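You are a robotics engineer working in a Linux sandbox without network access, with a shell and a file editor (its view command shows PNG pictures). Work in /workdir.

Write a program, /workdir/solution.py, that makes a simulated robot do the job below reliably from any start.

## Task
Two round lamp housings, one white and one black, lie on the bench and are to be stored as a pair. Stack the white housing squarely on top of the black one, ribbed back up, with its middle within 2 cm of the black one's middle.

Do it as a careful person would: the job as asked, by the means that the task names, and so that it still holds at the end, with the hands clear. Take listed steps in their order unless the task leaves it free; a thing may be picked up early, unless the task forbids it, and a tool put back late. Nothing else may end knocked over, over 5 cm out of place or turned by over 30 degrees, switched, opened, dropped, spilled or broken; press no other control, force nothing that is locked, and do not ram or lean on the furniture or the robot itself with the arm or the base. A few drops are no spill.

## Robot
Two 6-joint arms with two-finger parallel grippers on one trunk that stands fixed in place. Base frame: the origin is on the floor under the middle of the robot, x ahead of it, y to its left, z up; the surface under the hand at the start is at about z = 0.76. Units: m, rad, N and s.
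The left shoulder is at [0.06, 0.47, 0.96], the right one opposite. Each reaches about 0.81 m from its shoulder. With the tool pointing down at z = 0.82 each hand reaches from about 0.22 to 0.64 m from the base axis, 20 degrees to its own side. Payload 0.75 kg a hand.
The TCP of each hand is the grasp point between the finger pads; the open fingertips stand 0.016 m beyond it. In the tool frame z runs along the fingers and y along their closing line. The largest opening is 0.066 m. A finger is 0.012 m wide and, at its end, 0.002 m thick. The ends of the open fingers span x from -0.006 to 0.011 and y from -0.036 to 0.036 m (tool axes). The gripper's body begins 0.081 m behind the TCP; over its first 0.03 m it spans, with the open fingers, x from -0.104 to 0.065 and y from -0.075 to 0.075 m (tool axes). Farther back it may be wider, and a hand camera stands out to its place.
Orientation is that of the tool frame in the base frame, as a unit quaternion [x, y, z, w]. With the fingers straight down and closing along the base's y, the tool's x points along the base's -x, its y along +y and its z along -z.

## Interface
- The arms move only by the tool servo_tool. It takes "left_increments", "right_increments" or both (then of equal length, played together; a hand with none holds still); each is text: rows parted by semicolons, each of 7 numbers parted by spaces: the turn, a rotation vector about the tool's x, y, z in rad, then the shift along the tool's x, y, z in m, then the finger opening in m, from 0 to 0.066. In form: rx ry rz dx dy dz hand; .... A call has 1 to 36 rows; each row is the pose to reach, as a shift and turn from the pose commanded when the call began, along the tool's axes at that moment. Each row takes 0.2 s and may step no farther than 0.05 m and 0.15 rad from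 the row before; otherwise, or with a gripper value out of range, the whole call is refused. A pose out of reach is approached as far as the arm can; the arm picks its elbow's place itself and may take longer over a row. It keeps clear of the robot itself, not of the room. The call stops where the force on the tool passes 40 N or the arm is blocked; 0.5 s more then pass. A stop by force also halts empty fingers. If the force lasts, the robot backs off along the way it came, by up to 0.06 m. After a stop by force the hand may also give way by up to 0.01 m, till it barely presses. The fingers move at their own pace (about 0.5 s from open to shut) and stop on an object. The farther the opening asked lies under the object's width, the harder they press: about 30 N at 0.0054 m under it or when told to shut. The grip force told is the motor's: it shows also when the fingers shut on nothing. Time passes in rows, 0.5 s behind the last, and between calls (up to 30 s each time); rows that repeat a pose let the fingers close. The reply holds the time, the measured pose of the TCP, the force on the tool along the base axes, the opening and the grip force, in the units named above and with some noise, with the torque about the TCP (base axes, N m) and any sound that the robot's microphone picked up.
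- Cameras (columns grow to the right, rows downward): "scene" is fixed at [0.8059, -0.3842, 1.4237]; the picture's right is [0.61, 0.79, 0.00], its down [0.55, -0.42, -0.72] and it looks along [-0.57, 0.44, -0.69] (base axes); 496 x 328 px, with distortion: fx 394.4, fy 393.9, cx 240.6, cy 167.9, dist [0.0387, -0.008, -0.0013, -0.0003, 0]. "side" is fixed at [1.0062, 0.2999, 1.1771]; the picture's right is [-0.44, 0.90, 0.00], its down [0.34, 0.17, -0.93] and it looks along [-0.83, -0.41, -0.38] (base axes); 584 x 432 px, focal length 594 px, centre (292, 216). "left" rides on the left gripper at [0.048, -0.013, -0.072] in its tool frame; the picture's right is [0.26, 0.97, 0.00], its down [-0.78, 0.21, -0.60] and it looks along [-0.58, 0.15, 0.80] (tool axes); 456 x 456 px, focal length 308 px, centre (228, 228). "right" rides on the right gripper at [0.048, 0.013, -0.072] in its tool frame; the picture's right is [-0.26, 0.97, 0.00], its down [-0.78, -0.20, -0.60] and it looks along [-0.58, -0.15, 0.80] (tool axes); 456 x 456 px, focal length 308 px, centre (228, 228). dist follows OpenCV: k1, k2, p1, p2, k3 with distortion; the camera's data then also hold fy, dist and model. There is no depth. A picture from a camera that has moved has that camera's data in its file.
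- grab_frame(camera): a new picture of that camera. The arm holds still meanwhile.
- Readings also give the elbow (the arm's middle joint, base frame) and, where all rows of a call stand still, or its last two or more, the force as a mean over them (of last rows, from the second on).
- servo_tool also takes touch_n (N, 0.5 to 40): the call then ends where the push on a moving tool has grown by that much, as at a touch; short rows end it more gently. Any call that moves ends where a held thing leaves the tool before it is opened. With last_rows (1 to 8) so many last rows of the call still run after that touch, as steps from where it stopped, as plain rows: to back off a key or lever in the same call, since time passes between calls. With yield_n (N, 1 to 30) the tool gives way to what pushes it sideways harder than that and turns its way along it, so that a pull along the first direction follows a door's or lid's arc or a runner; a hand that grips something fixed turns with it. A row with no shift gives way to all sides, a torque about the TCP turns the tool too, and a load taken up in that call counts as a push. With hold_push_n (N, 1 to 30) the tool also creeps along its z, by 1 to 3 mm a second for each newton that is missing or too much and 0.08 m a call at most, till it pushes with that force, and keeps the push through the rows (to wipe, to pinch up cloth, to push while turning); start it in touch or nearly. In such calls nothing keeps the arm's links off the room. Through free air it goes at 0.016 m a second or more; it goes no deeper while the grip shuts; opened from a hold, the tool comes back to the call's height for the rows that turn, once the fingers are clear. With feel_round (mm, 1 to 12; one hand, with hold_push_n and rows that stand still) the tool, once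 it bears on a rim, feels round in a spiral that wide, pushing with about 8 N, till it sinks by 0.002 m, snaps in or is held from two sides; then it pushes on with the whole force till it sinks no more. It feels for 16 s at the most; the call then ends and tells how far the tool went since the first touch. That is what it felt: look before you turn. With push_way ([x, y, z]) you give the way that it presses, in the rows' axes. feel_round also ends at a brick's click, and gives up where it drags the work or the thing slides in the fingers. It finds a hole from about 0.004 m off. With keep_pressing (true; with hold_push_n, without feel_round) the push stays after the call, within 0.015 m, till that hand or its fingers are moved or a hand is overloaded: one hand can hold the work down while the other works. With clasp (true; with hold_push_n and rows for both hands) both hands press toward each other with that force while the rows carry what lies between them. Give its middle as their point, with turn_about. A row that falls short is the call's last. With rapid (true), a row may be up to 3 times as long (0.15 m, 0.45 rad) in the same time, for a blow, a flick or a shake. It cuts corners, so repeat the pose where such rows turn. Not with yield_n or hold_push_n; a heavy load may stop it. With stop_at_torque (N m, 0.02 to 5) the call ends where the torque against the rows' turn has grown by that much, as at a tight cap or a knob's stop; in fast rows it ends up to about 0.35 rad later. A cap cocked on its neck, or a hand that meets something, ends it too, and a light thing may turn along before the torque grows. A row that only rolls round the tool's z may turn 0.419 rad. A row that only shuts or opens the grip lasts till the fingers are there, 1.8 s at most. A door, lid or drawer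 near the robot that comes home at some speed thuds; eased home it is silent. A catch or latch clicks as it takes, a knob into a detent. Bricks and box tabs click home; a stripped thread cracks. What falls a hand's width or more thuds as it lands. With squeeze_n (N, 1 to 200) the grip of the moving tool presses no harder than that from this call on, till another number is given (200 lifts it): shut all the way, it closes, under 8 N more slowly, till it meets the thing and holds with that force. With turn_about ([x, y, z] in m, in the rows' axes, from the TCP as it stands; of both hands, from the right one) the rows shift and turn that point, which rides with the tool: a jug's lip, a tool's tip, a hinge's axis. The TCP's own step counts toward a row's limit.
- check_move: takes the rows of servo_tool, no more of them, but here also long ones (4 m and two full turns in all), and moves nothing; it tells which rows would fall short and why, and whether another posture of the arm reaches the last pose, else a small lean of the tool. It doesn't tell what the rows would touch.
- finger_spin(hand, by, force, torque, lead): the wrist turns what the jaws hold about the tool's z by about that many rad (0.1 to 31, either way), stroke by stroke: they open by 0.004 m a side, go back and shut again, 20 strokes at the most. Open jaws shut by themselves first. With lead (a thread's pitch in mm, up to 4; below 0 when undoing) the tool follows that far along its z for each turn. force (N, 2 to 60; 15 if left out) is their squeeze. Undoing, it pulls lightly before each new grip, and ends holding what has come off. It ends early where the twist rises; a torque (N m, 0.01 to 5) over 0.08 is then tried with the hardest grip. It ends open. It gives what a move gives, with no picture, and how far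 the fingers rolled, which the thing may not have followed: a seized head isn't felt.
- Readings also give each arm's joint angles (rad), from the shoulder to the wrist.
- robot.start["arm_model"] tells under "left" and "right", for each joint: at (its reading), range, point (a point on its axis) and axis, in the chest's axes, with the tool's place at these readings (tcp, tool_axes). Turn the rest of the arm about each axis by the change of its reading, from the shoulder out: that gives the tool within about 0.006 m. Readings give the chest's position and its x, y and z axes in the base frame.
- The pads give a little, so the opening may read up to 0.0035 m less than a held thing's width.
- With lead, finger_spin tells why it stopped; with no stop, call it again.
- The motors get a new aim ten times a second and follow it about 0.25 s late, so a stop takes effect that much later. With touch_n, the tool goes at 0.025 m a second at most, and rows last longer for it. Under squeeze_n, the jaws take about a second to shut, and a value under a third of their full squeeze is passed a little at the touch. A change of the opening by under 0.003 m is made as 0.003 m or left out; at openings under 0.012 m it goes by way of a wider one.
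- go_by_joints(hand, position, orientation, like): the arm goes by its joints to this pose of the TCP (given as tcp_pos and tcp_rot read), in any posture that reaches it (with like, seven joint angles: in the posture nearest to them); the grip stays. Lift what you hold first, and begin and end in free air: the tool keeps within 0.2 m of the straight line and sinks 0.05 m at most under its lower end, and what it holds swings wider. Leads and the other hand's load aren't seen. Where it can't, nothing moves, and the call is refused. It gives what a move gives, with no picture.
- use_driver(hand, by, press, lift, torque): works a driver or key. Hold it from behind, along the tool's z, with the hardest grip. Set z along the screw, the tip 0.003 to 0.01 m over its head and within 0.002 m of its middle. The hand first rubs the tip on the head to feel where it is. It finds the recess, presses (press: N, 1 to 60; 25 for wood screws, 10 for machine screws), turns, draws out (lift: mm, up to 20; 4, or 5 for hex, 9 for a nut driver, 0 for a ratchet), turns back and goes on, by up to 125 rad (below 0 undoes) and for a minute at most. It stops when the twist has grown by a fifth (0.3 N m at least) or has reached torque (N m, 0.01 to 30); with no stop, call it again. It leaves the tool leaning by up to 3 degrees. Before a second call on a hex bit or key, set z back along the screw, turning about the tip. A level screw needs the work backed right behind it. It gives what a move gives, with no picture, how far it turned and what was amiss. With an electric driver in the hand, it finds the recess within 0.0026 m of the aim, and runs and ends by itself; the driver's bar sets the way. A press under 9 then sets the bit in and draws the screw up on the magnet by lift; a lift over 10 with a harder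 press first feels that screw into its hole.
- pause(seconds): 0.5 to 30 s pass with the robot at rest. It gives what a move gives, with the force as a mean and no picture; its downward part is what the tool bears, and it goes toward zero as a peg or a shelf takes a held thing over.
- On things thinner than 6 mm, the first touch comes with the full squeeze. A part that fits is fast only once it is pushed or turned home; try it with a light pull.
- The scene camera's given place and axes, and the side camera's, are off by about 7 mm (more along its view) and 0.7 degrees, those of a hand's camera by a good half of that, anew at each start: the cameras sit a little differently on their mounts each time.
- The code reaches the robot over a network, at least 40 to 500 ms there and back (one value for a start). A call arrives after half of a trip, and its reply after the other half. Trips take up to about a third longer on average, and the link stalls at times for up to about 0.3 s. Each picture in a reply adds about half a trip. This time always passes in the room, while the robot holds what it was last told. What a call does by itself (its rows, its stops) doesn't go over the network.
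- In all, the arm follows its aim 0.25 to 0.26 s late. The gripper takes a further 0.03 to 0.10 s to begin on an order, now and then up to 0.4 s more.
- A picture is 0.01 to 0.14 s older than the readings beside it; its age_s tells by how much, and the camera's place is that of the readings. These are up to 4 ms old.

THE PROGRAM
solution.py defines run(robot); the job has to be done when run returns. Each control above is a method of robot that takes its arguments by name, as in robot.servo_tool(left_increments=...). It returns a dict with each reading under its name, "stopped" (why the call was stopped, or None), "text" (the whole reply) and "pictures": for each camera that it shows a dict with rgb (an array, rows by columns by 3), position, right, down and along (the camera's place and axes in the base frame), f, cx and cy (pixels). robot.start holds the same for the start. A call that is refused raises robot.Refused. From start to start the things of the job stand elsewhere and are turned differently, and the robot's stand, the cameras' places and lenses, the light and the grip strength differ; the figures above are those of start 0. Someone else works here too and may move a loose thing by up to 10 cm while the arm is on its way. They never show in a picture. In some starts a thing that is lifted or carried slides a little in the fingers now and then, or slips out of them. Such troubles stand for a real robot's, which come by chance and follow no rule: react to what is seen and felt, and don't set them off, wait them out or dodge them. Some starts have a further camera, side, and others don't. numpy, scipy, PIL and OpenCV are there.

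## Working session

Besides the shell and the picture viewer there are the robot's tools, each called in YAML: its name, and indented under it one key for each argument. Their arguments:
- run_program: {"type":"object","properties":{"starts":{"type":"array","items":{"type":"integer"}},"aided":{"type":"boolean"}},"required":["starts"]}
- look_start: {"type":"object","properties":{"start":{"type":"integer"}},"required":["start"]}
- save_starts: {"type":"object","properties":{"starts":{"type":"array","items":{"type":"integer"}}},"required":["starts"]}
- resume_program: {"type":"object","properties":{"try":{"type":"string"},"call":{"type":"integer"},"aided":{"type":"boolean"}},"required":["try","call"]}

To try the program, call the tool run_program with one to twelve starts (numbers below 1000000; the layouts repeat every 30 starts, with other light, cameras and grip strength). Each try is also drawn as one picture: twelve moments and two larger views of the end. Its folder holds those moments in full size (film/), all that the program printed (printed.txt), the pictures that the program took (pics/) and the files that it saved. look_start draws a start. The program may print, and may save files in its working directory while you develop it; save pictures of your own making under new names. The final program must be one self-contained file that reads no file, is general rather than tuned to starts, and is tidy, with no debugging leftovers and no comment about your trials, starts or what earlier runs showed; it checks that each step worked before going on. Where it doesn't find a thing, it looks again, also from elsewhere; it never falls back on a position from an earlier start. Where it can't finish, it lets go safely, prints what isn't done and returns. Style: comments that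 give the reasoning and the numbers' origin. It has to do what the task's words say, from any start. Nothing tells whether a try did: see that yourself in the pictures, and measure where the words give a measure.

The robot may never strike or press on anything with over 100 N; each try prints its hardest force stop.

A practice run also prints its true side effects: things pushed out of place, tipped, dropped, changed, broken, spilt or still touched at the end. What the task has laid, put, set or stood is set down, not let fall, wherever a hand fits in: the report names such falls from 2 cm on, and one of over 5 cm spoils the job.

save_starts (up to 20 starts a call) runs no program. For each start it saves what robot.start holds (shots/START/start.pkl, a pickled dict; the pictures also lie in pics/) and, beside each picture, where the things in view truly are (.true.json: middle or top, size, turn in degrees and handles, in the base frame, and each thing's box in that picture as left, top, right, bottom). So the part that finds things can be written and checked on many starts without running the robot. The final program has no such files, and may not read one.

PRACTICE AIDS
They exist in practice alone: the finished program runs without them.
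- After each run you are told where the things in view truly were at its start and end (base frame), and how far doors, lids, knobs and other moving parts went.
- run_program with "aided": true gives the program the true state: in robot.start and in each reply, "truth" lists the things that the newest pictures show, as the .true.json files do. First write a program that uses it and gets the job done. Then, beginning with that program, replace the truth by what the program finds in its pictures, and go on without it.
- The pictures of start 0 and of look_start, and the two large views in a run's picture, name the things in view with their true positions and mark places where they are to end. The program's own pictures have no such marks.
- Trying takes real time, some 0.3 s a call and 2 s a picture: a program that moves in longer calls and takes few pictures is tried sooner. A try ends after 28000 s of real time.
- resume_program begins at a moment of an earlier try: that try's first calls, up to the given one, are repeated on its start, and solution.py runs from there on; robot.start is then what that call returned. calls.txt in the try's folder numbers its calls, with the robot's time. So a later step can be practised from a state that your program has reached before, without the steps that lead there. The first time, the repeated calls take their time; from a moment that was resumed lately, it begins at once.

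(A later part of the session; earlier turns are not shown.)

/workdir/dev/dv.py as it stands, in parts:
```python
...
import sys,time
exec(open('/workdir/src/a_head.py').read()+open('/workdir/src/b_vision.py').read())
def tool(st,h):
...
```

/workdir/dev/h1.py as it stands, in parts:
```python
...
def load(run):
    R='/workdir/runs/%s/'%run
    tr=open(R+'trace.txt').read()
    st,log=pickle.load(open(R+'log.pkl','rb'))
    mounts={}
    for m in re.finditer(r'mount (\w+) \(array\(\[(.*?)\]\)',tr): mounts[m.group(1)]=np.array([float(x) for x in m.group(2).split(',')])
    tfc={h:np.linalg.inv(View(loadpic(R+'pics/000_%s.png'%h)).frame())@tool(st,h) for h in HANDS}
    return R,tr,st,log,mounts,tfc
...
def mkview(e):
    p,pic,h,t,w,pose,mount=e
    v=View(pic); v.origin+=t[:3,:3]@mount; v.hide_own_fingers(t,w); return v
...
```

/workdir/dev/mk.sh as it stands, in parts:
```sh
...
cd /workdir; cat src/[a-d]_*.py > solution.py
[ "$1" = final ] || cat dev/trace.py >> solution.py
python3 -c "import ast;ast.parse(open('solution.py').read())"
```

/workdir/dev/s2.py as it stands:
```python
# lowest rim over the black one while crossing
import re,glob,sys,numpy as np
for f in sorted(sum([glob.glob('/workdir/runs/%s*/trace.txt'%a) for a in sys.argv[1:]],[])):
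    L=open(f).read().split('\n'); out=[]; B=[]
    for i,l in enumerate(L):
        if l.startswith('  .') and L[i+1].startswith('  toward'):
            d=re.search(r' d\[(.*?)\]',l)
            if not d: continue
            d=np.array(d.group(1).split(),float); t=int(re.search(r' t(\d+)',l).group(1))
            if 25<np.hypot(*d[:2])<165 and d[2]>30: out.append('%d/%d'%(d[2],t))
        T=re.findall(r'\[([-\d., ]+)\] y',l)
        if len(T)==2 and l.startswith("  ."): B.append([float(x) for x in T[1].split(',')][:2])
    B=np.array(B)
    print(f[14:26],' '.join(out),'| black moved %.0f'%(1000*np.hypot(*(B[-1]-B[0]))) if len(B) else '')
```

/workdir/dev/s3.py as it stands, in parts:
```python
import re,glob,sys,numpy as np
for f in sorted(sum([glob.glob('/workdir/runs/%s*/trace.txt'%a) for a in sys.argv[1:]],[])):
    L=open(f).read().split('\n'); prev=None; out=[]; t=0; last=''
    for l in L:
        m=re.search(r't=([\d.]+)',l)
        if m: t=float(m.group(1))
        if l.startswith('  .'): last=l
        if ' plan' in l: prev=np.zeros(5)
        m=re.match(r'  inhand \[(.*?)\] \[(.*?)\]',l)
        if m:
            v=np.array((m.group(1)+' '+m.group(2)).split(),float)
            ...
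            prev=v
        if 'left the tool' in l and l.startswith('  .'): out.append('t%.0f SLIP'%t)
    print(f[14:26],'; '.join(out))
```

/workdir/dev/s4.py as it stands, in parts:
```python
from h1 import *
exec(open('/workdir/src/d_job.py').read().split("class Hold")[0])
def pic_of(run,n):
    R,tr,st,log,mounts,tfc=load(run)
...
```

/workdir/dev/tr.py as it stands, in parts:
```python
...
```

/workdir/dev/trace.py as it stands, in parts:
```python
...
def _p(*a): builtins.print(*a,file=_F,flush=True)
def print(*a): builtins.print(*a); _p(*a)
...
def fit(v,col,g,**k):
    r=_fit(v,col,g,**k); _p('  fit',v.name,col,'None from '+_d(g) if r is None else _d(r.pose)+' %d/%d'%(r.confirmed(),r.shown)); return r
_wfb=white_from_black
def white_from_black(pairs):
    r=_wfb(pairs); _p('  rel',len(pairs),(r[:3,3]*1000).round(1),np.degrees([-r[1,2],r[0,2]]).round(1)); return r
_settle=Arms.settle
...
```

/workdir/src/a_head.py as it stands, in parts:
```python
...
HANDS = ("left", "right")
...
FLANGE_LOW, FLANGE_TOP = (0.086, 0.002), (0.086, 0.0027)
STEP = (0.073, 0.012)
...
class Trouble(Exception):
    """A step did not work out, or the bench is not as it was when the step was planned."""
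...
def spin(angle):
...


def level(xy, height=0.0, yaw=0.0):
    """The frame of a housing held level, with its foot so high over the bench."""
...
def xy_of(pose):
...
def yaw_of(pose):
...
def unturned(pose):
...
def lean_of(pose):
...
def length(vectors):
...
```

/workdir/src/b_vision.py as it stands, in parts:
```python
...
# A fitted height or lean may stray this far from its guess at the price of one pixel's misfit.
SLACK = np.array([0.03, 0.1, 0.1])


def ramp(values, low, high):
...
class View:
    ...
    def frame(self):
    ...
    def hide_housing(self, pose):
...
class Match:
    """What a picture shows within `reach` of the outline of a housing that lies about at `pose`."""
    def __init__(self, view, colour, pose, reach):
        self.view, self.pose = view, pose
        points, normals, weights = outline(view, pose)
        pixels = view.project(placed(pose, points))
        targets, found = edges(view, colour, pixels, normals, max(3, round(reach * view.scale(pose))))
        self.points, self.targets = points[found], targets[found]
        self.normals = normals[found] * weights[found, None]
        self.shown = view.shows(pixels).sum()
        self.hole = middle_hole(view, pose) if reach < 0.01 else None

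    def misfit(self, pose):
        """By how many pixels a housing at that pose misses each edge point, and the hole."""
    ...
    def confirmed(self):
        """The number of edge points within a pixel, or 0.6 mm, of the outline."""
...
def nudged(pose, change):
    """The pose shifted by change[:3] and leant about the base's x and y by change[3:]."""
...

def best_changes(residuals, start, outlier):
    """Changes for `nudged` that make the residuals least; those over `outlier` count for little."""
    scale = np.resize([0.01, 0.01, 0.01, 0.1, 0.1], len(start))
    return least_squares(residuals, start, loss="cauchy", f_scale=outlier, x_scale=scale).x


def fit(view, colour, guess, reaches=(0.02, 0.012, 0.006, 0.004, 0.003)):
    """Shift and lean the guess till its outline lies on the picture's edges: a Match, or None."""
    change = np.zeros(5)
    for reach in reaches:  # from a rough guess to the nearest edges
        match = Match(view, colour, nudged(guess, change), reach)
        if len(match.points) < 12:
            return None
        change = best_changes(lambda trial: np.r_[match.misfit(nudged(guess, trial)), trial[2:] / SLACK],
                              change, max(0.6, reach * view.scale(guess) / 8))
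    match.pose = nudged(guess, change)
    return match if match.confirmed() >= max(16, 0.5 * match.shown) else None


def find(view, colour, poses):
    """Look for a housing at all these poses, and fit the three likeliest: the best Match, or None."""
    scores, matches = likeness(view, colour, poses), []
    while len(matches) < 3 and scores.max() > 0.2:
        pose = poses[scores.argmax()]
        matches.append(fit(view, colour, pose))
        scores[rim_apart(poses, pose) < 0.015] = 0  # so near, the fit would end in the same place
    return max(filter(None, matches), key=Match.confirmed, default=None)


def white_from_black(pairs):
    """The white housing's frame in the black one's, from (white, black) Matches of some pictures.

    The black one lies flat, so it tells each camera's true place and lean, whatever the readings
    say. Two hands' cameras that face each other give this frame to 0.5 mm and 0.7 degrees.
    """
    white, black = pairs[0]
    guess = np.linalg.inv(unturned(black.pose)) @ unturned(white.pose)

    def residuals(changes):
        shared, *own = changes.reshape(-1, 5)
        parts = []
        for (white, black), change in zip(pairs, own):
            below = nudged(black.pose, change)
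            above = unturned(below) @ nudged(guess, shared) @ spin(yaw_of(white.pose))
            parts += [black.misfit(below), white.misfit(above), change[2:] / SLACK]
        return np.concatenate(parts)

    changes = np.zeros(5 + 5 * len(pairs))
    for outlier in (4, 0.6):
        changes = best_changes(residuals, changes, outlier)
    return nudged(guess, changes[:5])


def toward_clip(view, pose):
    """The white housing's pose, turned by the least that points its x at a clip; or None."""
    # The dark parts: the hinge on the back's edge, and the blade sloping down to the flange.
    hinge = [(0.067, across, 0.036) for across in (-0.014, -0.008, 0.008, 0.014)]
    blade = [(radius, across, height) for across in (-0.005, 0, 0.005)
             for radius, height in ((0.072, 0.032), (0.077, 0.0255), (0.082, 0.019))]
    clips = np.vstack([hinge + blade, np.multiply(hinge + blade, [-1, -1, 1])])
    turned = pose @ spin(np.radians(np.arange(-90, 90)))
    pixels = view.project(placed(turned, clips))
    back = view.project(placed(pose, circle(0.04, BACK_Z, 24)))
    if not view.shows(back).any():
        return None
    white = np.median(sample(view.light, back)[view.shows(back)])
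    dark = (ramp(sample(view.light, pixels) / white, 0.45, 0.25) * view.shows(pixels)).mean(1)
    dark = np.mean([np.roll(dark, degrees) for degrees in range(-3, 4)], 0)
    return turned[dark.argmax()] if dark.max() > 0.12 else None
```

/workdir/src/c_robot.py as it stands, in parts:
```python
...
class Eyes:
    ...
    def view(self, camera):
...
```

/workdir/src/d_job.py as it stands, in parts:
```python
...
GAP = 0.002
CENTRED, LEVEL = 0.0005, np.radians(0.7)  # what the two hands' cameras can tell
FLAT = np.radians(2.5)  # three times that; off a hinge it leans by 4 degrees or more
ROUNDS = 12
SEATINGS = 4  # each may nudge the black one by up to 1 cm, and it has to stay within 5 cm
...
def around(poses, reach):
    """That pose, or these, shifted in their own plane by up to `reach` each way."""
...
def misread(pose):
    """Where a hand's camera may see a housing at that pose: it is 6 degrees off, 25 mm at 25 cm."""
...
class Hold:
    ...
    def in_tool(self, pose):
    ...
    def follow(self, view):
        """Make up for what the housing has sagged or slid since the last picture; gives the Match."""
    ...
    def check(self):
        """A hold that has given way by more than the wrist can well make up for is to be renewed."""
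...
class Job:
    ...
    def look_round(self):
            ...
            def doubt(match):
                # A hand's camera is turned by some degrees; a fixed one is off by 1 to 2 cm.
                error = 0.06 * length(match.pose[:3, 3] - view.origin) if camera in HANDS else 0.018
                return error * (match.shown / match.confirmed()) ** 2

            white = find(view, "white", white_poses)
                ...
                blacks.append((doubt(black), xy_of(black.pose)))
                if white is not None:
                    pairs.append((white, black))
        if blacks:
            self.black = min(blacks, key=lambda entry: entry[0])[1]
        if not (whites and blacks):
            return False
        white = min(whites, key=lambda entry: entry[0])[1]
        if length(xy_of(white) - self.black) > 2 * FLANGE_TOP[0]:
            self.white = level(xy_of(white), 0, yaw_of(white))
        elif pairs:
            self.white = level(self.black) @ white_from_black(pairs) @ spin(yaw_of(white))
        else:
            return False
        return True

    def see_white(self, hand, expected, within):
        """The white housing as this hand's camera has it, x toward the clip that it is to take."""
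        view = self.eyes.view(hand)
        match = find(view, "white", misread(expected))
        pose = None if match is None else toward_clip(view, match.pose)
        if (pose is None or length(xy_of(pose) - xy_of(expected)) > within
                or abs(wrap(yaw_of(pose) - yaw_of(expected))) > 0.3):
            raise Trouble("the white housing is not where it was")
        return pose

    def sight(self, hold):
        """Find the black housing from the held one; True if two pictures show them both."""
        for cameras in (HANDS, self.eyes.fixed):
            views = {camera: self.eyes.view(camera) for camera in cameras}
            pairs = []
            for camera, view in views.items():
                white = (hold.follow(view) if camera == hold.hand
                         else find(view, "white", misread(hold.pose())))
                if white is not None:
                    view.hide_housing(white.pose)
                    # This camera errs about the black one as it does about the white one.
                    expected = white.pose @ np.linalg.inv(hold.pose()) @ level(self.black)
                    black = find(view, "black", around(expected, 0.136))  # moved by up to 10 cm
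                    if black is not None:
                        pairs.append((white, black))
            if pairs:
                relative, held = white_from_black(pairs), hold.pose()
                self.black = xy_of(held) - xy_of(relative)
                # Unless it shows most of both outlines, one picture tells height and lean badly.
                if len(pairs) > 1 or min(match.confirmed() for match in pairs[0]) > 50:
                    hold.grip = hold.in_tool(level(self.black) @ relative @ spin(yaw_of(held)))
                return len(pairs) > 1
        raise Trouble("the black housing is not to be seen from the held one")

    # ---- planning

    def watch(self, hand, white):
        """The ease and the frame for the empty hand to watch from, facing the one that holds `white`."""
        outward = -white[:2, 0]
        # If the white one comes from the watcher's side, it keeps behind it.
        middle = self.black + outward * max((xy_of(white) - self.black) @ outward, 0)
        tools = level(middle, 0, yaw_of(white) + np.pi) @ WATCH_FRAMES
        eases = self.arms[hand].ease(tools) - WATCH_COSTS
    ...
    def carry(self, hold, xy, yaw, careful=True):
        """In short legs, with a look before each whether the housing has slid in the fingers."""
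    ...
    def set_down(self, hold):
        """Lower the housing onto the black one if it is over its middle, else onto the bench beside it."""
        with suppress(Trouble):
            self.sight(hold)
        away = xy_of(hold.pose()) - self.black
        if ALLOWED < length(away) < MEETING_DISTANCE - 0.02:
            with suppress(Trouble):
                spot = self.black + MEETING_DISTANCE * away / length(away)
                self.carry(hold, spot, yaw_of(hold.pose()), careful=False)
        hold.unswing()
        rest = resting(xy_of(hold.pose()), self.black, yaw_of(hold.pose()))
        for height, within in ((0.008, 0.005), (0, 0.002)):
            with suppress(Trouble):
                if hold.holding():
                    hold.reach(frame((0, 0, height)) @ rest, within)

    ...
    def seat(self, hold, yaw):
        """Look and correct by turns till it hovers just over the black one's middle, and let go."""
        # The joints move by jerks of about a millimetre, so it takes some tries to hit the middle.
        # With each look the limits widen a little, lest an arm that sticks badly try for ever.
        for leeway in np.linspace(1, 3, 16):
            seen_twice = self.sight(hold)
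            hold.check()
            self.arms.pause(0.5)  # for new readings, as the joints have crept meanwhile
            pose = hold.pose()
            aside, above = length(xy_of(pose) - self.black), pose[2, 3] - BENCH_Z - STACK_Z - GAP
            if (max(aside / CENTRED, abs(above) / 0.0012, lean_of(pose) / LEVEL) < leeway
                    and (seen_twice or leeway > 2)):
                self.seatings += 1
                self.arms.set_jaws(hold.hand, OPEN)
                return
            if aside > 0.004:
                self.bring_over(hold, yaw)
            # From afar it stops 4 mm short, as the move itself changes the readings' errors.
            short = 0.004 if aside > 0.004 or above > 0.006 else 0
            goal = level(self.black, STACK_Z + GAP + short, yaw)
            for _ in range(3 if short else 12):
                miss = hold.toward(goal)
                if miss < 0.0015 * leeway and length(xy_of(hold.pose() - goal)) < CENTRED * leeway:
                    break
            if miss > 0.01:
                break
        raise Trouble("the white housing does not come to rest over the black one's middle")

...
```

```bash
cd /workdir; python3 - <<'E'
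p='src/b_vision.py'; s=open(p).read()
old=s[s.index("def best_changes("):s.index("def find(")]
new='''def best_changes(residuals, start, outlier):
    """Changes for `nudged` that make the residuals least; those over `outlier` count for little.

    Also gives the doubt: how far the first five changes would put the rim off, if each residual
    were a pixel off. It is some millimetres for a whole outline, and centimetres for one side of it.
    """
    scale = np.resize([0.01, 0.01, 0.01, 0.1, 0.1], len(start))
    result = least_squares(residuals, start, loss="cauchy", f_scale=outlier, x_scale=scale)
    variances = np.diag(np.linalg.inv(result.jac.T @ result.jac + np.eye(len(start))))
    return result.x, np.sqrt(variances[:3].sum() + FLANGE_TOP[0] ** 2 * variances[3:5].sum())


def fit(view, colour, guess, reaches=(0.02, 0.012, 0.006, 0.004, 0.003)):
    """Shift and lean the guess till its outline lies on the picture's edges: a Match, or None."""
    def residuals(trial):
        return np.r_[match.misfit(nudged(guess, trial)), trial[2:] / SLACK]

    change = np.zeros(5)
    for reach in reaches:  # from a rough guess to the nearest edges
        match = Match(view, colour, nudged(guess, change), reach)
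        if len(match.points) < 12:
            return None
        change, match.doubt = best_changes(residuals, change, max(0.6, reach * view.scale(guess) / 8))
    match.pose = nudged(guess, change)
    return match if match.confirmed() >= max(16, 0.5 * match.shown) else None


'''
s=s.replace(old,new)
old=s[s.index("def white_from_black("):s.index("def toward_clip(")]
new='''def fit_together(pairs):
    """The white housing's frame in the black one's, and the doubt, from (white, black) Matches.

    The black one lies flat, so it tells each camera's true place and lean, whatever the readings
    say. Two hands' cameras that face each other give this frame to 0.5 mm and 0.7 degrees.
    """
    white, black = pairs[0]
    guess = np.linalg.inv(unturned(black.pose)) @ unturned(white.pose)

    def residuals(changes):
        shared, *own = changes.reshape(-1, 5)
        parts = []
        for (white, black), change in zip(pairs, own):
            below = nudged(black.pose, change)
            above = unturned(below) @ nudged(guess, shared) @ spin(yaw_of(white.pose))
            parts += [black.misfit(below), white.misfit(above), change[2:] / SLACK]
        return np.concatenate(parts)

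    changes = np.zeros(5 + 5 * len(pairs))
    for outlier in (4, 0.6):
        changes, doubt = best_changes(residuals, changes, outlier)
    return nudged(guess, changes[:5]), doubt


def white_from_black(pairs):
    """As `fit_together`, but only from the pairs that are plain in themselves; there may be none."""
    doubts = [fit_together([pair])[1] for pair in pairs]
    plain = [pairs[index] for index in np.argsort(doubts) if doubts[index] < VAGUE]
    return fit_together(plain) if plain else (None, np.inf)


'''
s=s.replace(old,new)
s=s.replace("""SLACK = np.array([0.03, 0.1, 0.1])
""","""SLACK = np.array([0.03, 0.1, 0.1])
VAGUE = 0.012  # a fit errs by up to twice its doubt, so beyond this it is worse than the readings
""")
s=s.replace("""        self.view, self.pose = view, pose
""","""        self.view, self.pose, self.doubt = view, pose, np.inf
""")
open(p,'w').write(s)
E
cd dev; cat > s9.py <<'E'
# all look_round views: doubt and error of each single fit
from s4 import *
import functools,s4,copy
s4.load=functools.lru_cache(2)(s4.load)
rows=[]
for R in sorted(sum([glob.glob('/workdir/runs/%s*/'%a) for a in sys.argv[1:]],[])):
    run=R.split('/')[-2]; L=open(R+'trace.txt').read().split('\n')
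    if run=='019_start8': continue
    for i,l in enumerate(L):
        if not l.startswith('  look_round'): continue
        T=[np.array(x.split(','),float) for x in re.findall(r'\[([-\d.]+, [-\d., ]+)\] y',l)]
        if len(T)!=2: continue
        best={}; j=i-1
        while j>=0 and L[j].startswith(('  fit','  inhand','  mount','  rel')):
            m=re.match(r'  fit (\w+)#(\d+) (\w+) \[(.*?)\] lean \[(.*?)\] yaw (-?\d+) (\d+)',L[j]); j-=1
            if m:
                key=int(m.group(2)),m.group(3); c=int(m.group(7))
                if c>best.get(key,(0,))[0]: best[key]=c,frame(np.array(m.group(4).split(),float),[*np.radians(np.array(m.group(5).split(),float)),0]),m.group(1)
        for (n,col),(c,pose,cam) in best.items():
            v,_=pic_of(run,n)
            if col=='black' and (n,'white') in best: v.hide_housing(best[n,'white'][1])
            m=fit(v,col,pose,reaches=(0.003,))
            if m is None: continue
            rows.append((run,n,cam,col,m.doubt*1000,1000*length(pose[:2,3]-T[col=='black'][:2]),np.hypot(*lean_of(pose)),1000*(pose[2,3]+0.02-T[col=='black'][2]),m.confirmed(),m.shown,length(pose[:3,3]-v.origin)))
pickle.dump(rows,open('rows2.pkl','wb'))
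for cams in (HANDS,('scene',),('side',)):
  for col in ('white','black'):
    R=[r for r in rows if r[2] in cams and r[3]==col]; D=np.array([r[4] for r in R]); E=np.array([r[5] for r in R])
    for lo,hi in ((0,2),(2,5),(5,10),(10,15),(15,20),(20,30),(30,1e5)):
        k=(D>=lo)&(D<hi)
        if k.any(): print(cams,col,lo,hi,k.sum(),np.percentile(E[k],[50,90,100]).round())
for r in rows:
    if r[5]>35 and r[4]<30 or r[3]=='black' and r[6]>8: print(*r[:4],np.round(r[4:],2))
E
python3 s9.py 019 020 023 024
```

```text
('left', 'right') white 0 2 73 [ 7. 16. 22.]
('left', 'right') white 2 5 13 [17. 26. 27.]
('left', 'right') white 5 10 1 [15. 15. 15.]
('left', 'right') white 10 15 1 [13. 13. 13.]
('left', 'right') white 20 30 1 [24. 24. 24.]
('left', 'right') white 30 100000.0 7 [ 25.  77. 135.]
('left', 'right') black 0 2 37 [ 8. 18. 32.]
('left', 'right') black 2 5 30 [ 8. 17. 24.]
('left', 'right') black 5 10 14 [ 4.  9. 11.]
('left', 'right') black 10 15 7 [ 8. 26. 34.]
('left', 'right') black 15 20 1 [12. 12. 12.]
('left', 'right') black 20 30 2 [23. 34. 36.]
('left', 'right') black 30 100000.0 1 [19. 19. 19.]
('scene',) white 2 5 24 [ 8. 16. 18.]
('scene',) white 5 10 14 [11. 17. 19.]
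('scene',) white 10 15 5 [ 5. 13. 14.]
('scene',) white 15 20 2 [10. 13. 13.]
('scene',) white 20 30 6 [ 8. 24. 28.]
('scene',) white 30 100000.0 5 [  6. 337. 548.]
('scene',) black 2 5 17 [10. 16. 24.]
('scene',) black 5 10 10 [11. 23. 26.]
('scene',) black 15 20 3 [19. 29. 32.]
('scene',) black 20 30 6 [12. 15. 16.]
('scene',) black 30 100000.0 10 [ 13.  43. 185.]
('side',) white 2 5 43 [ 6. 14. 17.]
('side',) white 5 10 11 [10. 21. 29.]
('side',) white 10 15 3 [4. 4. 4.]
('side',) black 2 5 37 [ 8. 15. 16.]
('side',) black 5 10 13 [ 5. 15. 18.]
('side',) black 10 15 2 [ 9. 14. 15.]
('side',) black 15 20 2 [11. 13. 13.]
('side',) black 30 100000.0 3 [17. 22. 24.]
019_start15 148 scene black [32.85 24.7  12.35  3.5  30.   43.    0.86]
019_start9 1 left black [29.83 36.35  8.41  9.5  33.   34.    0.41]
020_start14 45 scene black [38.18 10.69 11.02  2.5  31.   41.    0.77]
020_start14 76 scene black [41.29 13.28 15.2   2.1  32.   40.    0.77]
024_start2 103 scene black [ 50.74 185.41  32.01   2.9   21.    26.     0.97]
```

```bash
cd /workdir/dev; cat > s10.py <<'E'
from s4 import *
import functools,s4,copy
s4.load=functools.lru_cache(2)(s4.load)
rows=[]
for run,kind,d,t,best in pickle.load(open('rels.pkl','rb')):
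    if run=='019_start8': continue
    pairs=[];names=[]
    for n in sorted({k[0] for k in best}):
        if (n,'white') in best and (n,'black') in best:
            v,_=pic_of(run,n); w=fit(v,'white',best[n,'white'][1],(0.003,))
            if w is None: continue
            v2=copy.copy(v); v2.clear=v.clear.copy(); v2.hide_housing(w.pose); b=fit(v2,'black',best[n,'black'][1],(0.003,))
            if b is None: continue
            pairs.append((w,b)); names.append(best[n,'white'][2][:2])
    if not pairs: continue
    t0=time.time(); p,dbt=white_from_black(pairs); t0=time.time()-t0
    e=np.linalg.norm(p[:3,3]*1000-d-[0,0,1]) if p is not None else np.nan
    sing=[fit_together([q])[1]*1000 for q in pairs]
    rows.append((kind,dbt*1000,e))
    if dbt>0.0015 or e>2 or (kind=='sight' and max(sing)>8): print(run,kind[:4],d.astype(int),'doubt %.1f err %.1f'%(dbt*1000,e),' '.join('%s %.0f(%.0f,%.0f)'%(n,s,q[0].doubt*1000,q[1].doubt*1000) for n,s,q in zip(names,sing,pairs)),'%.2fs'%t0)
for k in ('sight','look_round'):
    R=np.array([r[1:] for r in rows if r[0]==k]); print(k,len(R),np.nanpercentile(R[np.isfinite(R[:,0])],[10,50,90],axis=0).T)
E
python3 s10.py
```

```text
019_start13 sigh [-5  5 51] doubt 1.3 err 0.9 le 10(2,9) ri 2(2,1) 0.10s
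019_start9 look [ 2 -7 35] doubt 1.1 err 2.1 le 7(1,7) ri 4(1,4) sc 23(5,23) si 9(3,8) 0.20s
020_start14 sigh [ 12 226  48] doubt inf err nan ri 40(37,1) 0.01s
023_start20 sigh [  3 222  56] doubt 2.6 err 3.3 ri 3(2,1) 0.03s
023_start20 sigh [ 13 150  37] doubt 2.5 err 2.9 ri 2(1,1) 0.04s
023_start20 look [ 17 162   2] doubt 2.7 err 3.6 le 6(1,4) ri 3(1,1) si 12(12,4) 0.15s
023_start20 look [ 13 131  22] doubt 9.0 err 7.4 le 26(1,25) ri 17(1,12) si 9(5,8) 0.06s
023_start25 sigh [ -4 224  55] doubt inf err nan ri 12(12,1) 0.02s
024_start2 sigh [ 35 196  55] doubt inf err nan ri 37(34,1) 0.02s
024_start2 sigh [ 57 -28  64] doubt inf err nan le 13(5,8) 0.03s
024_start2 look [143 -83   2] doubt 2.7 err 12.4 ri 5(5,1) sc 63(8,51) si 9(5,7) 0.22s
024_start2 sigh [  3 -23  50] doubt 1.5 err 2.6 le 3(2,1) ri 7(1,7) 0.12s
024_start20 sigh [  1 221  65] doubt 2.7 err 4.5 ri 3(2,1) 0.04s
024_start20 sigh [  4 214  28] doubt inf err nan le 32(1,31) 0.02s
024_start20 sigh [  0 170  62] doubt inf err nan sc 778(45,5) si 76(65,4) 0.09s
024_start20 sigh [-4  5 66] doubt 1.5 err 1.0 le 4(2,4) ri 3(2,2) 0.11s
sight 89 [[0.9401 1.0009 1.2436]
 [0.4128 0.8521 1.3345]]
look_round 25 [[0.8779 0.9621 2.1183]
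 [0.4305 1.0181 2.9871]]
```

```bash
cd /workdir; python3 - <<'E'
p='src/b_vision.py'; s=open(p).read()
s=s.replace("""    return match if match.confirmed() >= max(16, 0.5 * match.shown) else None
""","""    # Chance edges on the robot or in the room pass for a part of an outline, but leave much doubt.
    return match if match.confirmed() >= max(16, 0.5 * match.shown) and match.doubt < 0.03 else None
""")
open(p,'w').write(s)
p='src/d_job.py'; s=open(p).read()
s=s.replace("""                return error * (match.shown / match.confirmed()) ** 2
""","""                return error + match.doubt
""")
old=s[s.index("        if length(xy_of(white) - self.black) > 2 * FLANGE_TOP[0]:"):s.index("    def see_white(")]
new='''        if length(xy_of(white) - self.black) < 2 * FLANGE_TOP[0]:
            # It may lie on the black one, and only pictures of both tell how.
            relative = white_from_black(pairs)[0]
            if relative is None:
                return False
            white = level(self.black) @ relative @ spin(yaw_of(white))
        on_bench = length(xy_of(white) - self.black) > FLANGE_TOP[0] + STEP[0]
        self.white = level(xy_of(white), 0, yaw_of(white)) if on_bench else white
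        return True

'''
s=s.replace(old,new)
old=s[s.index("    def sight("):s.index("    # ---- planning")]
new='''    def sight(self, hold):
        """Find the black housing from the held one; gives the doubt, infinite if it is not found."""
        pairs = []
        for cameras in (HANDS, self.eyes.fixed):
            views = {camera: self.eyes.view(camera) for camera in cameras}
            for camera, view in views.items():
                white = (hold.follow(view) if camera == hold.hand
                         else find(view, "white", misread(hold.pose())))
                if white is not None:
                    view.hide_housing(white.pose)
                    # This camera errs about the black one as it does about the white one.
                    expected = white.pose @ np.linalg.inv(hold.pose()) @ level(self.black)
                    black = find(view, "black", around(expected, 0.136))  # moved by up to 10 cm
                    if black is not None:
                        pairs.append((white, black))
            relative, doubt = white_from_black(pairs)
            if doubt < VAGUE / 2:
                break
        if relative is not None:
            held = hold.pose()
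            self.black = xy_of(held) - xy_of(relative)
            if doubt < VAGUE / 2:  # it then tells height and lean, too, better than the readings
                hold.grip = hold.in_tool(level(self.black) @ relative @ spin(yaw_of(held)))
        return doubt

'''
s=s.replace(old,new)
s=s.replace("""            with suppress(Trouble):
                self.sight(hold)
        self.carry(hold, self.black, yaw)
""","""            self.sight(hold)
        self.carry(hold, self.black, yaw)
""")
s=s.replace("""            seen_twice = self.sight(hold)
            hold.check()
""","""            doubt = self.sight(hold)
            if doubt > VAGUE:
                raise Trouble("the black housing is not to be seen from the held one")
            hold.check()
""")
s=s.replace("""            if (max(aside / CENTRED, abs(above) / 0.0012, lean_of(pose) / LEVEL) < leeway
                    and (seen_twice or leeway > 2)):
""","""            if max(aside / CENTRED, abs(above) / SURE, lean_of(pose) / LEVEL, doubt / SURE) < leeway:
""")
s=s.replace("""CENTRED, LEVEL = 0.0005, np.radians(0.7)  # what the two hands' cameras can tell
""","""CENTRED, LEVEL = 0.0005, np.radians(0.7)  # what the two hands' cameras can tell
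SURE = 0.0013  # their doubt together; one of them alone leaves two to three times as much
""")
open(p,'w').write(s)
p='dev/trace.py'; s=open(p).read()
s=s.replace("""    r=_wfb(pairs); _p('  rel',len(pairs),(r[:3,3]*1000).round(1),np.degrees([-r[1,2],r[0,2]]).round(1)); return r""",
"""    r,d=_wfb(pairs)
    if r is None: _p('  norel',len(pairs))
    else: _p('  rel',len(pairs),(r[:3,3]*1000).round(1),np.degrees([-r[1,2],r[0,2]]).round(1),'dbt %.1f'%(d*1000))
    return r,d""")
s=s.replace("' %d/%d'%(r.confirmed(),r.shown)); return r","' %d/%d dbt %.0f'%(r.confirmed(),r.shown,r.doubt*1000)); return r")
open(p,'w').write(s)
E
dev/mk.sh; cd dev; python3 h4.py 023_start20 023_start25 024_start20 024_start2; python3 - <<'E'
from h1 import *
D=[]
for run in ('019_start5','019_start10','019_start14','019_start15','020_start8','020_start14','023_start25','024_start2','024_start20'):
    for e in held(run):
        m=fit(mkview(e),'white',e[5],(0.003,)); D.append(m.doubt*1000 if m else 99)
print(np.percentile(D,[10,50,90,97,99,100]),len(D))
E
```

```text
0 023_start20 l /020_left.png r 78.1 z 18.1 tilt 18 ('0.0126', '26') sag [0.3, 0.1] [-0.4] [-5.9  5.6  2.3] 34/45
1 023_start20 l /078_left.png r 78.8 z 14.2 tilt 46 ('0.0126', '26') sag [1.7, 1.8] [1.9] [-5.9  5.6  2.3] 42/55
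2 023_start20 r 144_right.png r 78.3 z 12.9 tilt 25 ('0.0126', '26') sag [1.2, 0.9] [0.9] [-2.2  2.3  1. ] 25/39
3 023_start20 r 173_right.png r 78.0 z 14.2 tilt 24 ('0.0126', '26') sag [-0.6, -0.8] [-1.5] [-2.2  2.3  1. ] 39/42
4 023_start25 l /024_left.png r 80.3 z 15.4 tilt 14 ('0.0126', '33') sag [1.1, 0.7] [0.9] [-3.8  2.1  1.2] 24/38
5 023_start25 r 077_right.png r 77.8 z 14.9 tilt 25 ('0.0126', '33') sag [1.0, 2.0] [1.0] [-2.8 -2.   0.4] 39/46
6 024_start20 l /019_left.png r 78.6 z 16.9 tilt 18 ('0.0126', '26') sag [0.1, -0.0] [-0.5] [-5.9  5.6  2.4] 31/42
7 024_start20 r 076_right.png r 78.5 z 12.5 tilt 24 ('0.0126', '26') sag [-17.2, -17.2] [-17.2] [-2.2  2.3  1. ] 34/39
8 024_start20 r 111_right.png r 78.1 z 12.7 tilt 24 ('0.0126', '26') sag [1.5, 1.4] [0.3] [-2.2  2.3  1. ] 35/41
9 024_start2 l /022_left.png r 79.3 z 16.5 tilt 18 ('0.0129', '32') sag [0.1, 0.0] [-29.2] [ 0.8 -1.5 -4.9] 29/41
10 024_start2 r 144_right.png r 78.0 z 14.4 tilt 19 ('0.0125', '32') sag [-0.2, -0.3] [-1.5] [ 4.3 -1.1  1. ] 39/48
[ 0.7932  1.1222  1.7253 12.5778 99.     99.    ] 199
```

View /workdir/dev/tmp.png

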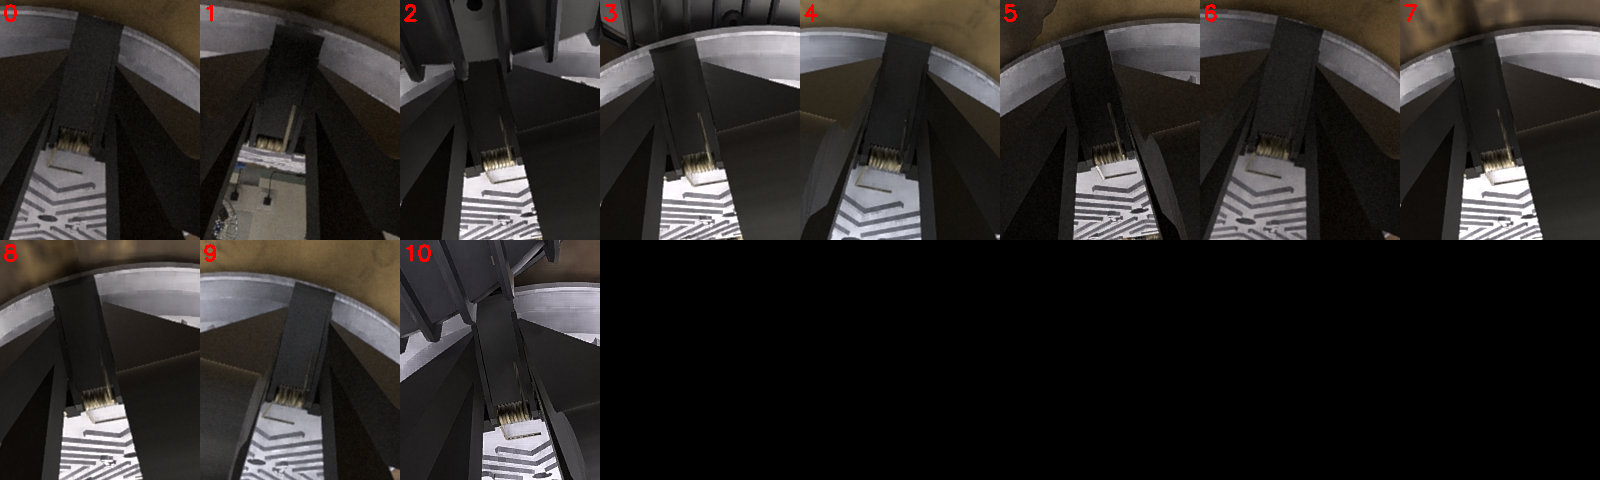

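run_program:
  starts: [2,21]
  aided: true

```text
start 2: the program ran to its end; ended at 166 s after 113 calls; force stops 0; side effects: none; picture: runs/025_start2/film.png
truly, at the start (base frame, m): downlight housing middle [0.468, 0.422, 0.781], turned 140.0 degrees; downlight housing middle [0.367, -0.106, 0.78], turned 95.0 degrees; spring clip middle [0.359, -0.027, 0.783], turned to -0.0 degrees (shut 0.0, open 145.0); spring clip middle [0.529, 0.371, 0.783], turned to -0.0 degrees (shut 0.0, open 145.0); spring clip middle [0.408, 0.473, 0.785], turned to -0.0 degrees (shut 0.0, open 145.0); spring clip middle [0.375, -0.185, 0.783], turned to -0.0 degrees (shut 0.0, open 145.0)
truly, at the end (base frame, m): downlight housing middle [0.367, -0.106, 0.819], turned 145.0 degrees; downlight housing middle [0.367, -0.106, 0.78], turned 95.0 degrees; spring clip middle [0.302, -0.061, 0.822], turned to -0.0 degrees (shut 0.0, open 145.0); spring clip middle [0.432, -0.151, 0.822], turned to -0.0 degrees (shut 0.0, open 145.0); spring clip middle [0.359, -0.027, 0.783], turned to -0.0 degrees (shut 0.0, open 145.0); spring clip middle [0.375, -0.185, 0.783], turned to -0.0 degrees (shut 0.0, open 145.0); polybag middle [0.375, -0.446, 0.76]; polybag middle [0.68, -0.426, 0.76]
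truly, parts that move: spring clip turns from 0 (shut) to 145 (open) degrees: -0 at the start, -0 to -0 on the way, -0 at the end; spring clip turns from 0 (shut) to 145 (open) degrees: -0 at the start, -0 to -0 on the way, -0 at the end; spring clip turns from 0 (shut) to 145 (open) degrees: -0 at the start, -0 to -0 on the way, -0 at the end; spring clip turns from 0 (shut) to 145 (open) degrees: -0 at the start, -0 to -0 on the way, -0 at the end; spring clip turns from 0 (shut) to 145 (open) degrees: -0 at the start, -0 to -0 on the way, -0 at the end; spring clip turns from 0 (shut) to 145 (open) degrees: -0 at the start, -0 to -0 on the way, -0 at the end; spring clip turns from 0 (shut) to 145 (open) degrees: 0.2 at the start, 0.2 to 0.2 on the way, 0.2 at the end; spring clip turns from 0 (shut) to 145 (open) degrees: -0 at the start, -0 to -0 on the way, -0 at the end
The left hand carries the white housing onto the black one.
Done: the white housing lies on the black one, 0 mm off its middle and 0 degrees off level.

start 21: the program ran to its end; ended at 236 s after 170 calls; force stops 0; side effects: none; picture: runs/025_start21/film.png
truly, at the start (base frame, m): downlight housing middle [0.518, 0.172, 0.781], turned 140.0 degrees; downlight housing middle [0.452, -0.157, 0.78], turned 17.0 degrees; spring clip middle [0.458, 0.223, 0.785], turned to -0.0 degrees (shut 0.0, open 145.0); spring clip middle [0.376, -0.181, 0.783], turned to -0.0 degrees (shut 0.0, open 145.0); spring clip middle [0.579, 0.121, 0.783], turned to -0.0 degrees (shut 0.0, open 145.0); spring clip middle [0.528, -0.133, 0.783], turned to -0.0 degrees (shut 0.0, open 145.0)
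truly, at the end (base frame, m): downlight housing middle [0.422, -0.204, 0.819], turned 116.0 degrees; downlight housing middle [0.422, -0.204, 0.78], turned 17.0 degrees; spring clip middle [0.457, -0.275, 0.822], turned to -0.0 degrees (shut 0.0, open 145.0); spring clip middle [0.387, -0.133, 0.822], turned to -0.0 degrees (shut 0.0, open 145.0); spring clip middle [0.498, -0.181, 0.783], turned to -0.0 degrees (shut 0.0, open 145.0); spring clip middle [0.346, -0.227, 0.783], turned to -0.0 degrees (shut 0.0, open 145.0); polybag middle [0.425, -0.696, 0.76]; polybag middle [0.73, -0.676, 0.76]
truly, parts that move: spring clip turns from 0 (shut) to 145 (open) degrees: -0 at the start, -0 to -0 on the way, -0 at the end; spring clip turns from 0 (shut) to 145 (open) degrees: -0 at the start, -0 to -0 on the way, -0 at the end; spring clip turns from 0 (shut) to 145 (open) degrees: -0 at the start, -0 to -0 on the way, -0 at the end; spring clip turns from 0 (shut) to 145 (open) degrees: -0 at the start, -0 to -0 on the way, -0 at the end; spring clip turns from 0 (shut) to 145 (open) degrees: -0 at the start, -0 to -0 on the way, -0 at the end; spring clip turns from 0 (shut) to 145 (open) degrees: -0 at the start, -0 to -0 on the way, -0 at the end; spring clip turns from 0 (shut) to 145 (open) degrees: -0 at the start, -0 to -0 on the way, -0 at the end; spring clip turns from 0 (shut) to 145 (open) degrees: -0 at the start, -0 to -0 on the way, -0 at the end
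The left hand carries the white housing beside the black one.
Looking again, as a move did not run to its end: stopped in row 8 (left hand): the held thing left the tool; the commanded pose is now the measured one.
The left hand carries the white housing onto the black one.
Looking again, as a move did not run to its end: stopped in row 7 (left hand): the held thing left the tool; the commanded pose is now the measured one.
The left hand carries the white housing beside the black one.
The right hand carries the white housing onto the black one.
Done: the white housing lies on the black one, 0 mm off its middle and 1 degrees off level.
```

```bash
cd /workdir; grep " plan" runs/025_start21/trace.txt; python3 dev/tr.py 025_start21 0 300 | cut -c1-130 | awk '{b=$0; if (match($0,/ B[-0-9,]+/)) {B=substr($0,RSTART,RLENGTH); if (B!=p) print; p=B} else if ($0 !~ /inhand|miss|see_white|mount/) print}'; python3 dev/s3.py 025; python3 dev/s2.py 025; grep -E " rel | norel" runs/025_start2/trace.txt
```

```text
  plan ('left', 20, '[0.5156 0.1754 0.76  ] lean [-0.  0.] yaw 140', '[0.449  0.0715 0.76  ] lean [-0.  0.] yaw 100')
  plan ('left', 35, '[0.4882 0.1616 0.76  ] lean [-0.  0.] yaw 117', '[ 0.4377 -0.1921  0.8003] lean [-0.  0.] yaw 120')
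  plan ('left', 20, '[0.4779 0.1552 0.76  ] lean [-0.  0.] yaw 120', '[0.4386 0.0372 0.76  ] lean [-0.  0.] yaw 110')
  plan ('right', 30, '[0.4428 0.0408 0.76  ] lean [-0.  0.] yaw -71', '[ 0.4409 -0.1904  0.8003] lean [-0.  0.] yaw -70')
 look_round (True, '[0.5156 0.1754 0.76 ] lean [-0. 0.] yaw -40', array([ 0.449 , -0.1535]), '[0.518, 0.172, 0.781] y140.0 t1 [0.4
The left hand carries the white housing beside the black one.
7 66:2,-2,5 66:-17,-3,0 d96,376,1 t1 B422,-204 
Looking again, as a move did not run to its end: stopped in row 8 (left hand): the held thing left the tool; the commanded pose is
 look_round (True, '[0.4882 0.1616 0.76 ] lean [-0. 0.] yaw -63', array([ 0.4377, -0.1921]), '[0.49, 0.155, 0.781] y118.0 t0 [0.42
The left hand carries the white housing onto the black one.
Looking again, as a move did not run to its end: stopped in row 7 (left hand): the held thing left the tool; the commanded pose is
 look_round (True, '[0.4779 0.1552 0.76 ] lean [-0. 0.] yaw -60', array([ 0.4386, -0.1878]), '[0.488, 0.156, 0.781] y121.0 t0 [0.4
The left hand carries the white housing beside the black one.
 rel 1 [ 41.5 217.3 70.8] [-0. 1.2] dbt 11.7
 rel 2 [ 20.6 238.3 68.7] [1.1 0.6] dbt 3.1
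 look_round (True, '[0.4428 0.0408 0.76 ] lean [-0. 0.] yaw -71', array([ 0.4409, -0.1904]), '[0.445, 0.032, 0.781] y111.0 t0 [0.4
The right hand carries the white housing onto the black one.
 norel 0
 norel 0
 rel 2 [ 6.2 10.3 68.6] [-1.2 0.5] dbt 1.4
 rel 2 [-0.7 1.4 47.1] [0.6 0.4] dbt 0.9
 rel 2 [-0.2 0.4 42.7] [-0.3 -0.1] dbt 0.8
 RELEASE t=222.4 [ 0.14 0.32 42.7 ] [-0.4 -0.3] yaw -70 [0.422, -0.204, 0.822] y117.0 t1 [0.422, -0.204, 0.78] y17.0 t0 d[ 0 0 42]
 rel 3 [ 0.2 0.3 40.3] [-0.6 -0.1] dbt 0.8
 look_round (True, '[ 0.4427 -0.1903 0.8003] lean [-0.6 -0.1] yaw -69', array([ 0.4425, -0.1907]), '[0.422, -0.204, 0.819] y116.0 
Done: the white housing lies on the black one, 0 mm off its middle and 1 degrees off level.

025_start2/t 
025_start21/ t37 [1, -1, -4, 0, -3] [ 84 355 61]; t42 SLIP; t70 SLIP; t100 [1, -1, -6, 0, -2] [ 66 359 58]; t170 [1, 1, -5, 0, -4] [ 22 215 59]; t191 [1, 1, -5, 0, -3] [ 8 47 62]
025_start2/t 69/6 69/6 67/5 68/6 71/6 63/5 64/4 57/5 68/5 69/5 | black moved 0
025_start21/ 68/1 65/2 66/2 68/2 62/5 64/3 | black moved 0
  rel 1 [ -6.7 242.1  48.7] [9.4 0.2] dbt 4.3
  rel 2 [ 48.4 -47.8  63.3] [-3.  2.] dbt 11.9
  rel 3 [ 48.4 -47.8  63.3] [-3.  2.] dbt 11.9
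  rel 2 [ 3.1  8.1 53.6] [-5.5  0.1] dbt 1.0
  rel 2 [ 0.5 -1.2 48.5] [-0.3 -0.1] dbt 1.0
  rel 2 [-0.2  0.2 47.4] [-0.1  0.2] dbt 1.0
  rel 2 [ 0.   0.4 41.5] [0.6 0.5] dbt 1.1
  rel 3 [-0.1  0.2 39.8] [-0.1  0.1] dbt 1.0
```

```bash
cd /workdir; python3 dev/tr.py 025_start2 66 112 x | cut -c1-130 | grep -v "fit left.*white" ; grep grab_frame runs/025_start2/calls.txt | awk '$2>66 && $2<112' | tr '\n' ';'
```

```text
68 12:-1,4,-5 d48,229,55 t4 B367,-106  off [ 1.6 1.8 -0.1] lean [0.1 0.1] L[ 0 31]
 inhand [ 1. -1.4 -0.7] [ 0.1 -0.8] 37/40
71 12:-2,5,-2 d41,196,57 t4 B367,-106  off [0.3 3. 1.4] lean [ 0.2 -0.2] L[-5 31]
 inhand [ 1. -1. -0.6] [-0.1 -0.9] 33/41
 fit right#47 white None from [0.4136 0.0452 0.8102] lean [0.3 5.5] yaw 140
 fit right#47 white [0.3722 0.0976 0.7888] lean [3.1 0.8] yaw 140 46/63 dbt 14
 fit right#47 white [0.3573 0.1176 0.7844] lean [ 6.5 -0.3] yaw 140 36/62 dbt 4
 fit right#47 black [ 0.3627 -0.1243 0.7471] lean [-2.8 -0.5] yaw 0 93/103 dbt 1
 fit right#47 black [ 0.3627 -0.1243 0.7471] lean [-2.8 -0.5] yaw 0 91/103 dbt 1
 fit right#47 black [ 0.3627 -0.1243 0.7471] lean [-2.8 -0.5] yaw 0 91/103 dbt 1
 rel 1 [ -6.7 242.1 48.7] [9.4 0.2] dbt 4.3
 inhand [ 0.8 -0.7 -0.5] [ 0.1 -0.8] 34/42
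76 12:6,-9,-3 d42,195,68 t5 B367,-106  off [ 0.1 -5. -0.9] lean [ 0.5 -0.1] L[-5 39]
77 12:5,-6,-3 d42,200,67 t6 B367,-106  off [ 1.2 -0.5 -1.6] lean [ 0.3 -0.1] L[-5 42]
80 12:3,-2,-6 d39,172,62 t5 B367,-106  off [-3.6 6.3 -7.3] lean [0.9 0.5] L[ 0 42]
82 12:-1,-1,-3 d42,166,68 t6 B367,-106  off [-0.1 -0.1 0.2] lean [-0.1 0. ] L[ 0 42]
 inhand [ 1.5 -0.8 -1.4] [ 0.5 -1.5] 31/42
85 12:0,3,-4 d45,136,69 t6 B367,-106  off [-0.1 4.2 -0.8] lean [0.2 0.1] L[-4 42]
 inhand [ 0.5 -1. -0.7] [ 0.2 -1.3] 29/41
88 12:-4,9,-6 d46,99,69 t6 B367,-106  off [1. 0.9 0.4] lean [ 0.1 -0.1] L[-1 42]
 inhand [ 1.1 -1. -1.1] [ 0.4 -1.5] 28/42
91 12:-4,9,-5 d45,64,67 t5 B367,-106  off [-1.9 1.7 -1.7] lean [0.2 0.1] L[-1 42]
 inhand [ 0.8 -0.9 -1.5] [ 0.3 -1.5] 31/41
94 12:-3,8,-4 d49,30,68 t6 B367,-106  off [ 1.1 1.3 -0.5] lean [ 0. -0.1] L[ 2 42]
 inhand [ 0.9 -1. -1.9] [ 0.4 -1.5] 31/42
96 12:-2,8,-1 d49,-5,71 t6 B367,-106  off [0.9 1.7 2.7] lean [ 0. -0.2] L[-1 42]
 inhand [ 0.9 -1.1 -2.8] [ 0.6 -2.1] 29/36
99 12:-2,7,-4 d49,-39,63 t5 B367,-106  off [-0.4 2.9 -6.2] lean [0.4 0.4] L[ 8 42]
101 12:-5,8,-3 d49,-40,64 t4 B367,-106  off [-1.3 0.3 -1.4] lean [0.1 0.2] L[ 8 42]
103 65:5,3,-3 d50,-41,65 t4 B367,-106 
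105 65:0,1,-2 d50,-41,65 t4 B367,-106 
 miss {'right': array([-0. , -0.5, 5.6])}
 inhand [ 2.2 -3.4 -3.9] [-0.3 -3.4] 31/38
 fit left#68 black [ 0.3639 -0.1179 0.7672] lean [-1.6 -4.8] yaw 0 21/27 dbt 10
 fit left#68 black [ 0.3639 -0.1178 0.7672] lean [-1.6 -4.8] yaw 0 22/28 dbt 8
 fit left#68 black None from [ 0.3545 -0.1016 0.7649] lean [-6.3 -3.4] yaw 0
 fit right#69 white [ 0.4094 -0.1608 0.8148] lean [-5.6 1.9] yaw 140 68/91 dbt 2
 fit right#69 white [ 0.4096 -0.161 0.8149] lean [-5.6 1.8] yaw 140 69/90 dbt 2
 fit right#69 white [ 0.4094 -0.1609 0.8148] lean [-5.7 2. ] yaw 140 65/92 dbt 2
 fit right#69 black [ 0.3627 -0.1292 0.7516] lean [-1.6 0.4] yaw -0 20/21 dbt 30
 fit right#69 black None from [ 0.3603 -0.1468 0.7532] lean [-7.2 1.5] yaw -0
 fit right#69 black None from [ 0.3524 -0.1308 0.7514] lean [-7.2 1.5] yaw -0
 rel 2 [ 48.4 -47.8 63.3] [-3. 2.] dbt 11.9
 fit scene#70 white None from [ 0.3907 -0.1178 0.7935] lean [-4.1 0.3] yaw 140
 fit scene#70 white None from [ 0.4091 -0.1332 0.8185] lean [-4.1 0.3] yaw 140
 fit scene#70 white None from [ 0.3968 -0.1229 0.7977] lean [1.6 0.3] yaw 140
 fit side#71 white [ 0.4197 -0.144 0.8324] lean [-3.2 2.2] yaw 140 103/106 dbt 3
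 fit side#71 white [ 0.4198 -0.1439 0.8324] lean [-3.1 2.1] yaw 140 102/106 dbt 3
 fit side#71 white [ 0.4202 -0.1439 0.8326] lean [-3.1 2.1] yaw 140 101/105 dbt 3
 fit side#71 black [ 0.4074 -0.1012 0.7982] lean [-2.4 5. ] yaw 0 49/73 dbt 24
 fit side#71 black [ 0.398 -0.101 0.7914] lean [-1.5 4.9] yaw 0 50/74 dbt 22
 fit side#71 black [ 0.3689 -0.1018 0.7671] lean [0.5 1.6] yaw 0 58/72 dbt 16
 rel 3 [ 48.4 -47.8 63.3] [-3. 2.] dbt 11.9
 inhand [ 2.7 -3.3 -5.5] [-0.2 -4.4] 31/38
111 12:7,-17,-4 d50,-41,57 t5 B367,-106  off [ -0.7 0.1 -10.8] lean [1.3 0.8] L[ 8 61]
44 68.5 s grab_frame;46 71.5 s grab_frame;47 71.9 s grab_frame;48 72.6 s grab_frame;53 81.8 s grab_frame;55 84.9 s grab_frame;57 87.8 s grab_frame;59 90.8 s grab_frame;61 93.7 s grab_frame;63 96.6 s grab_frame;68 105.1 s grab_frame;69 105.4 s grab_frame;70 106.2 s grab_frame;71 106.6 s grab_frame;73 108.6 s grab_frame;
```

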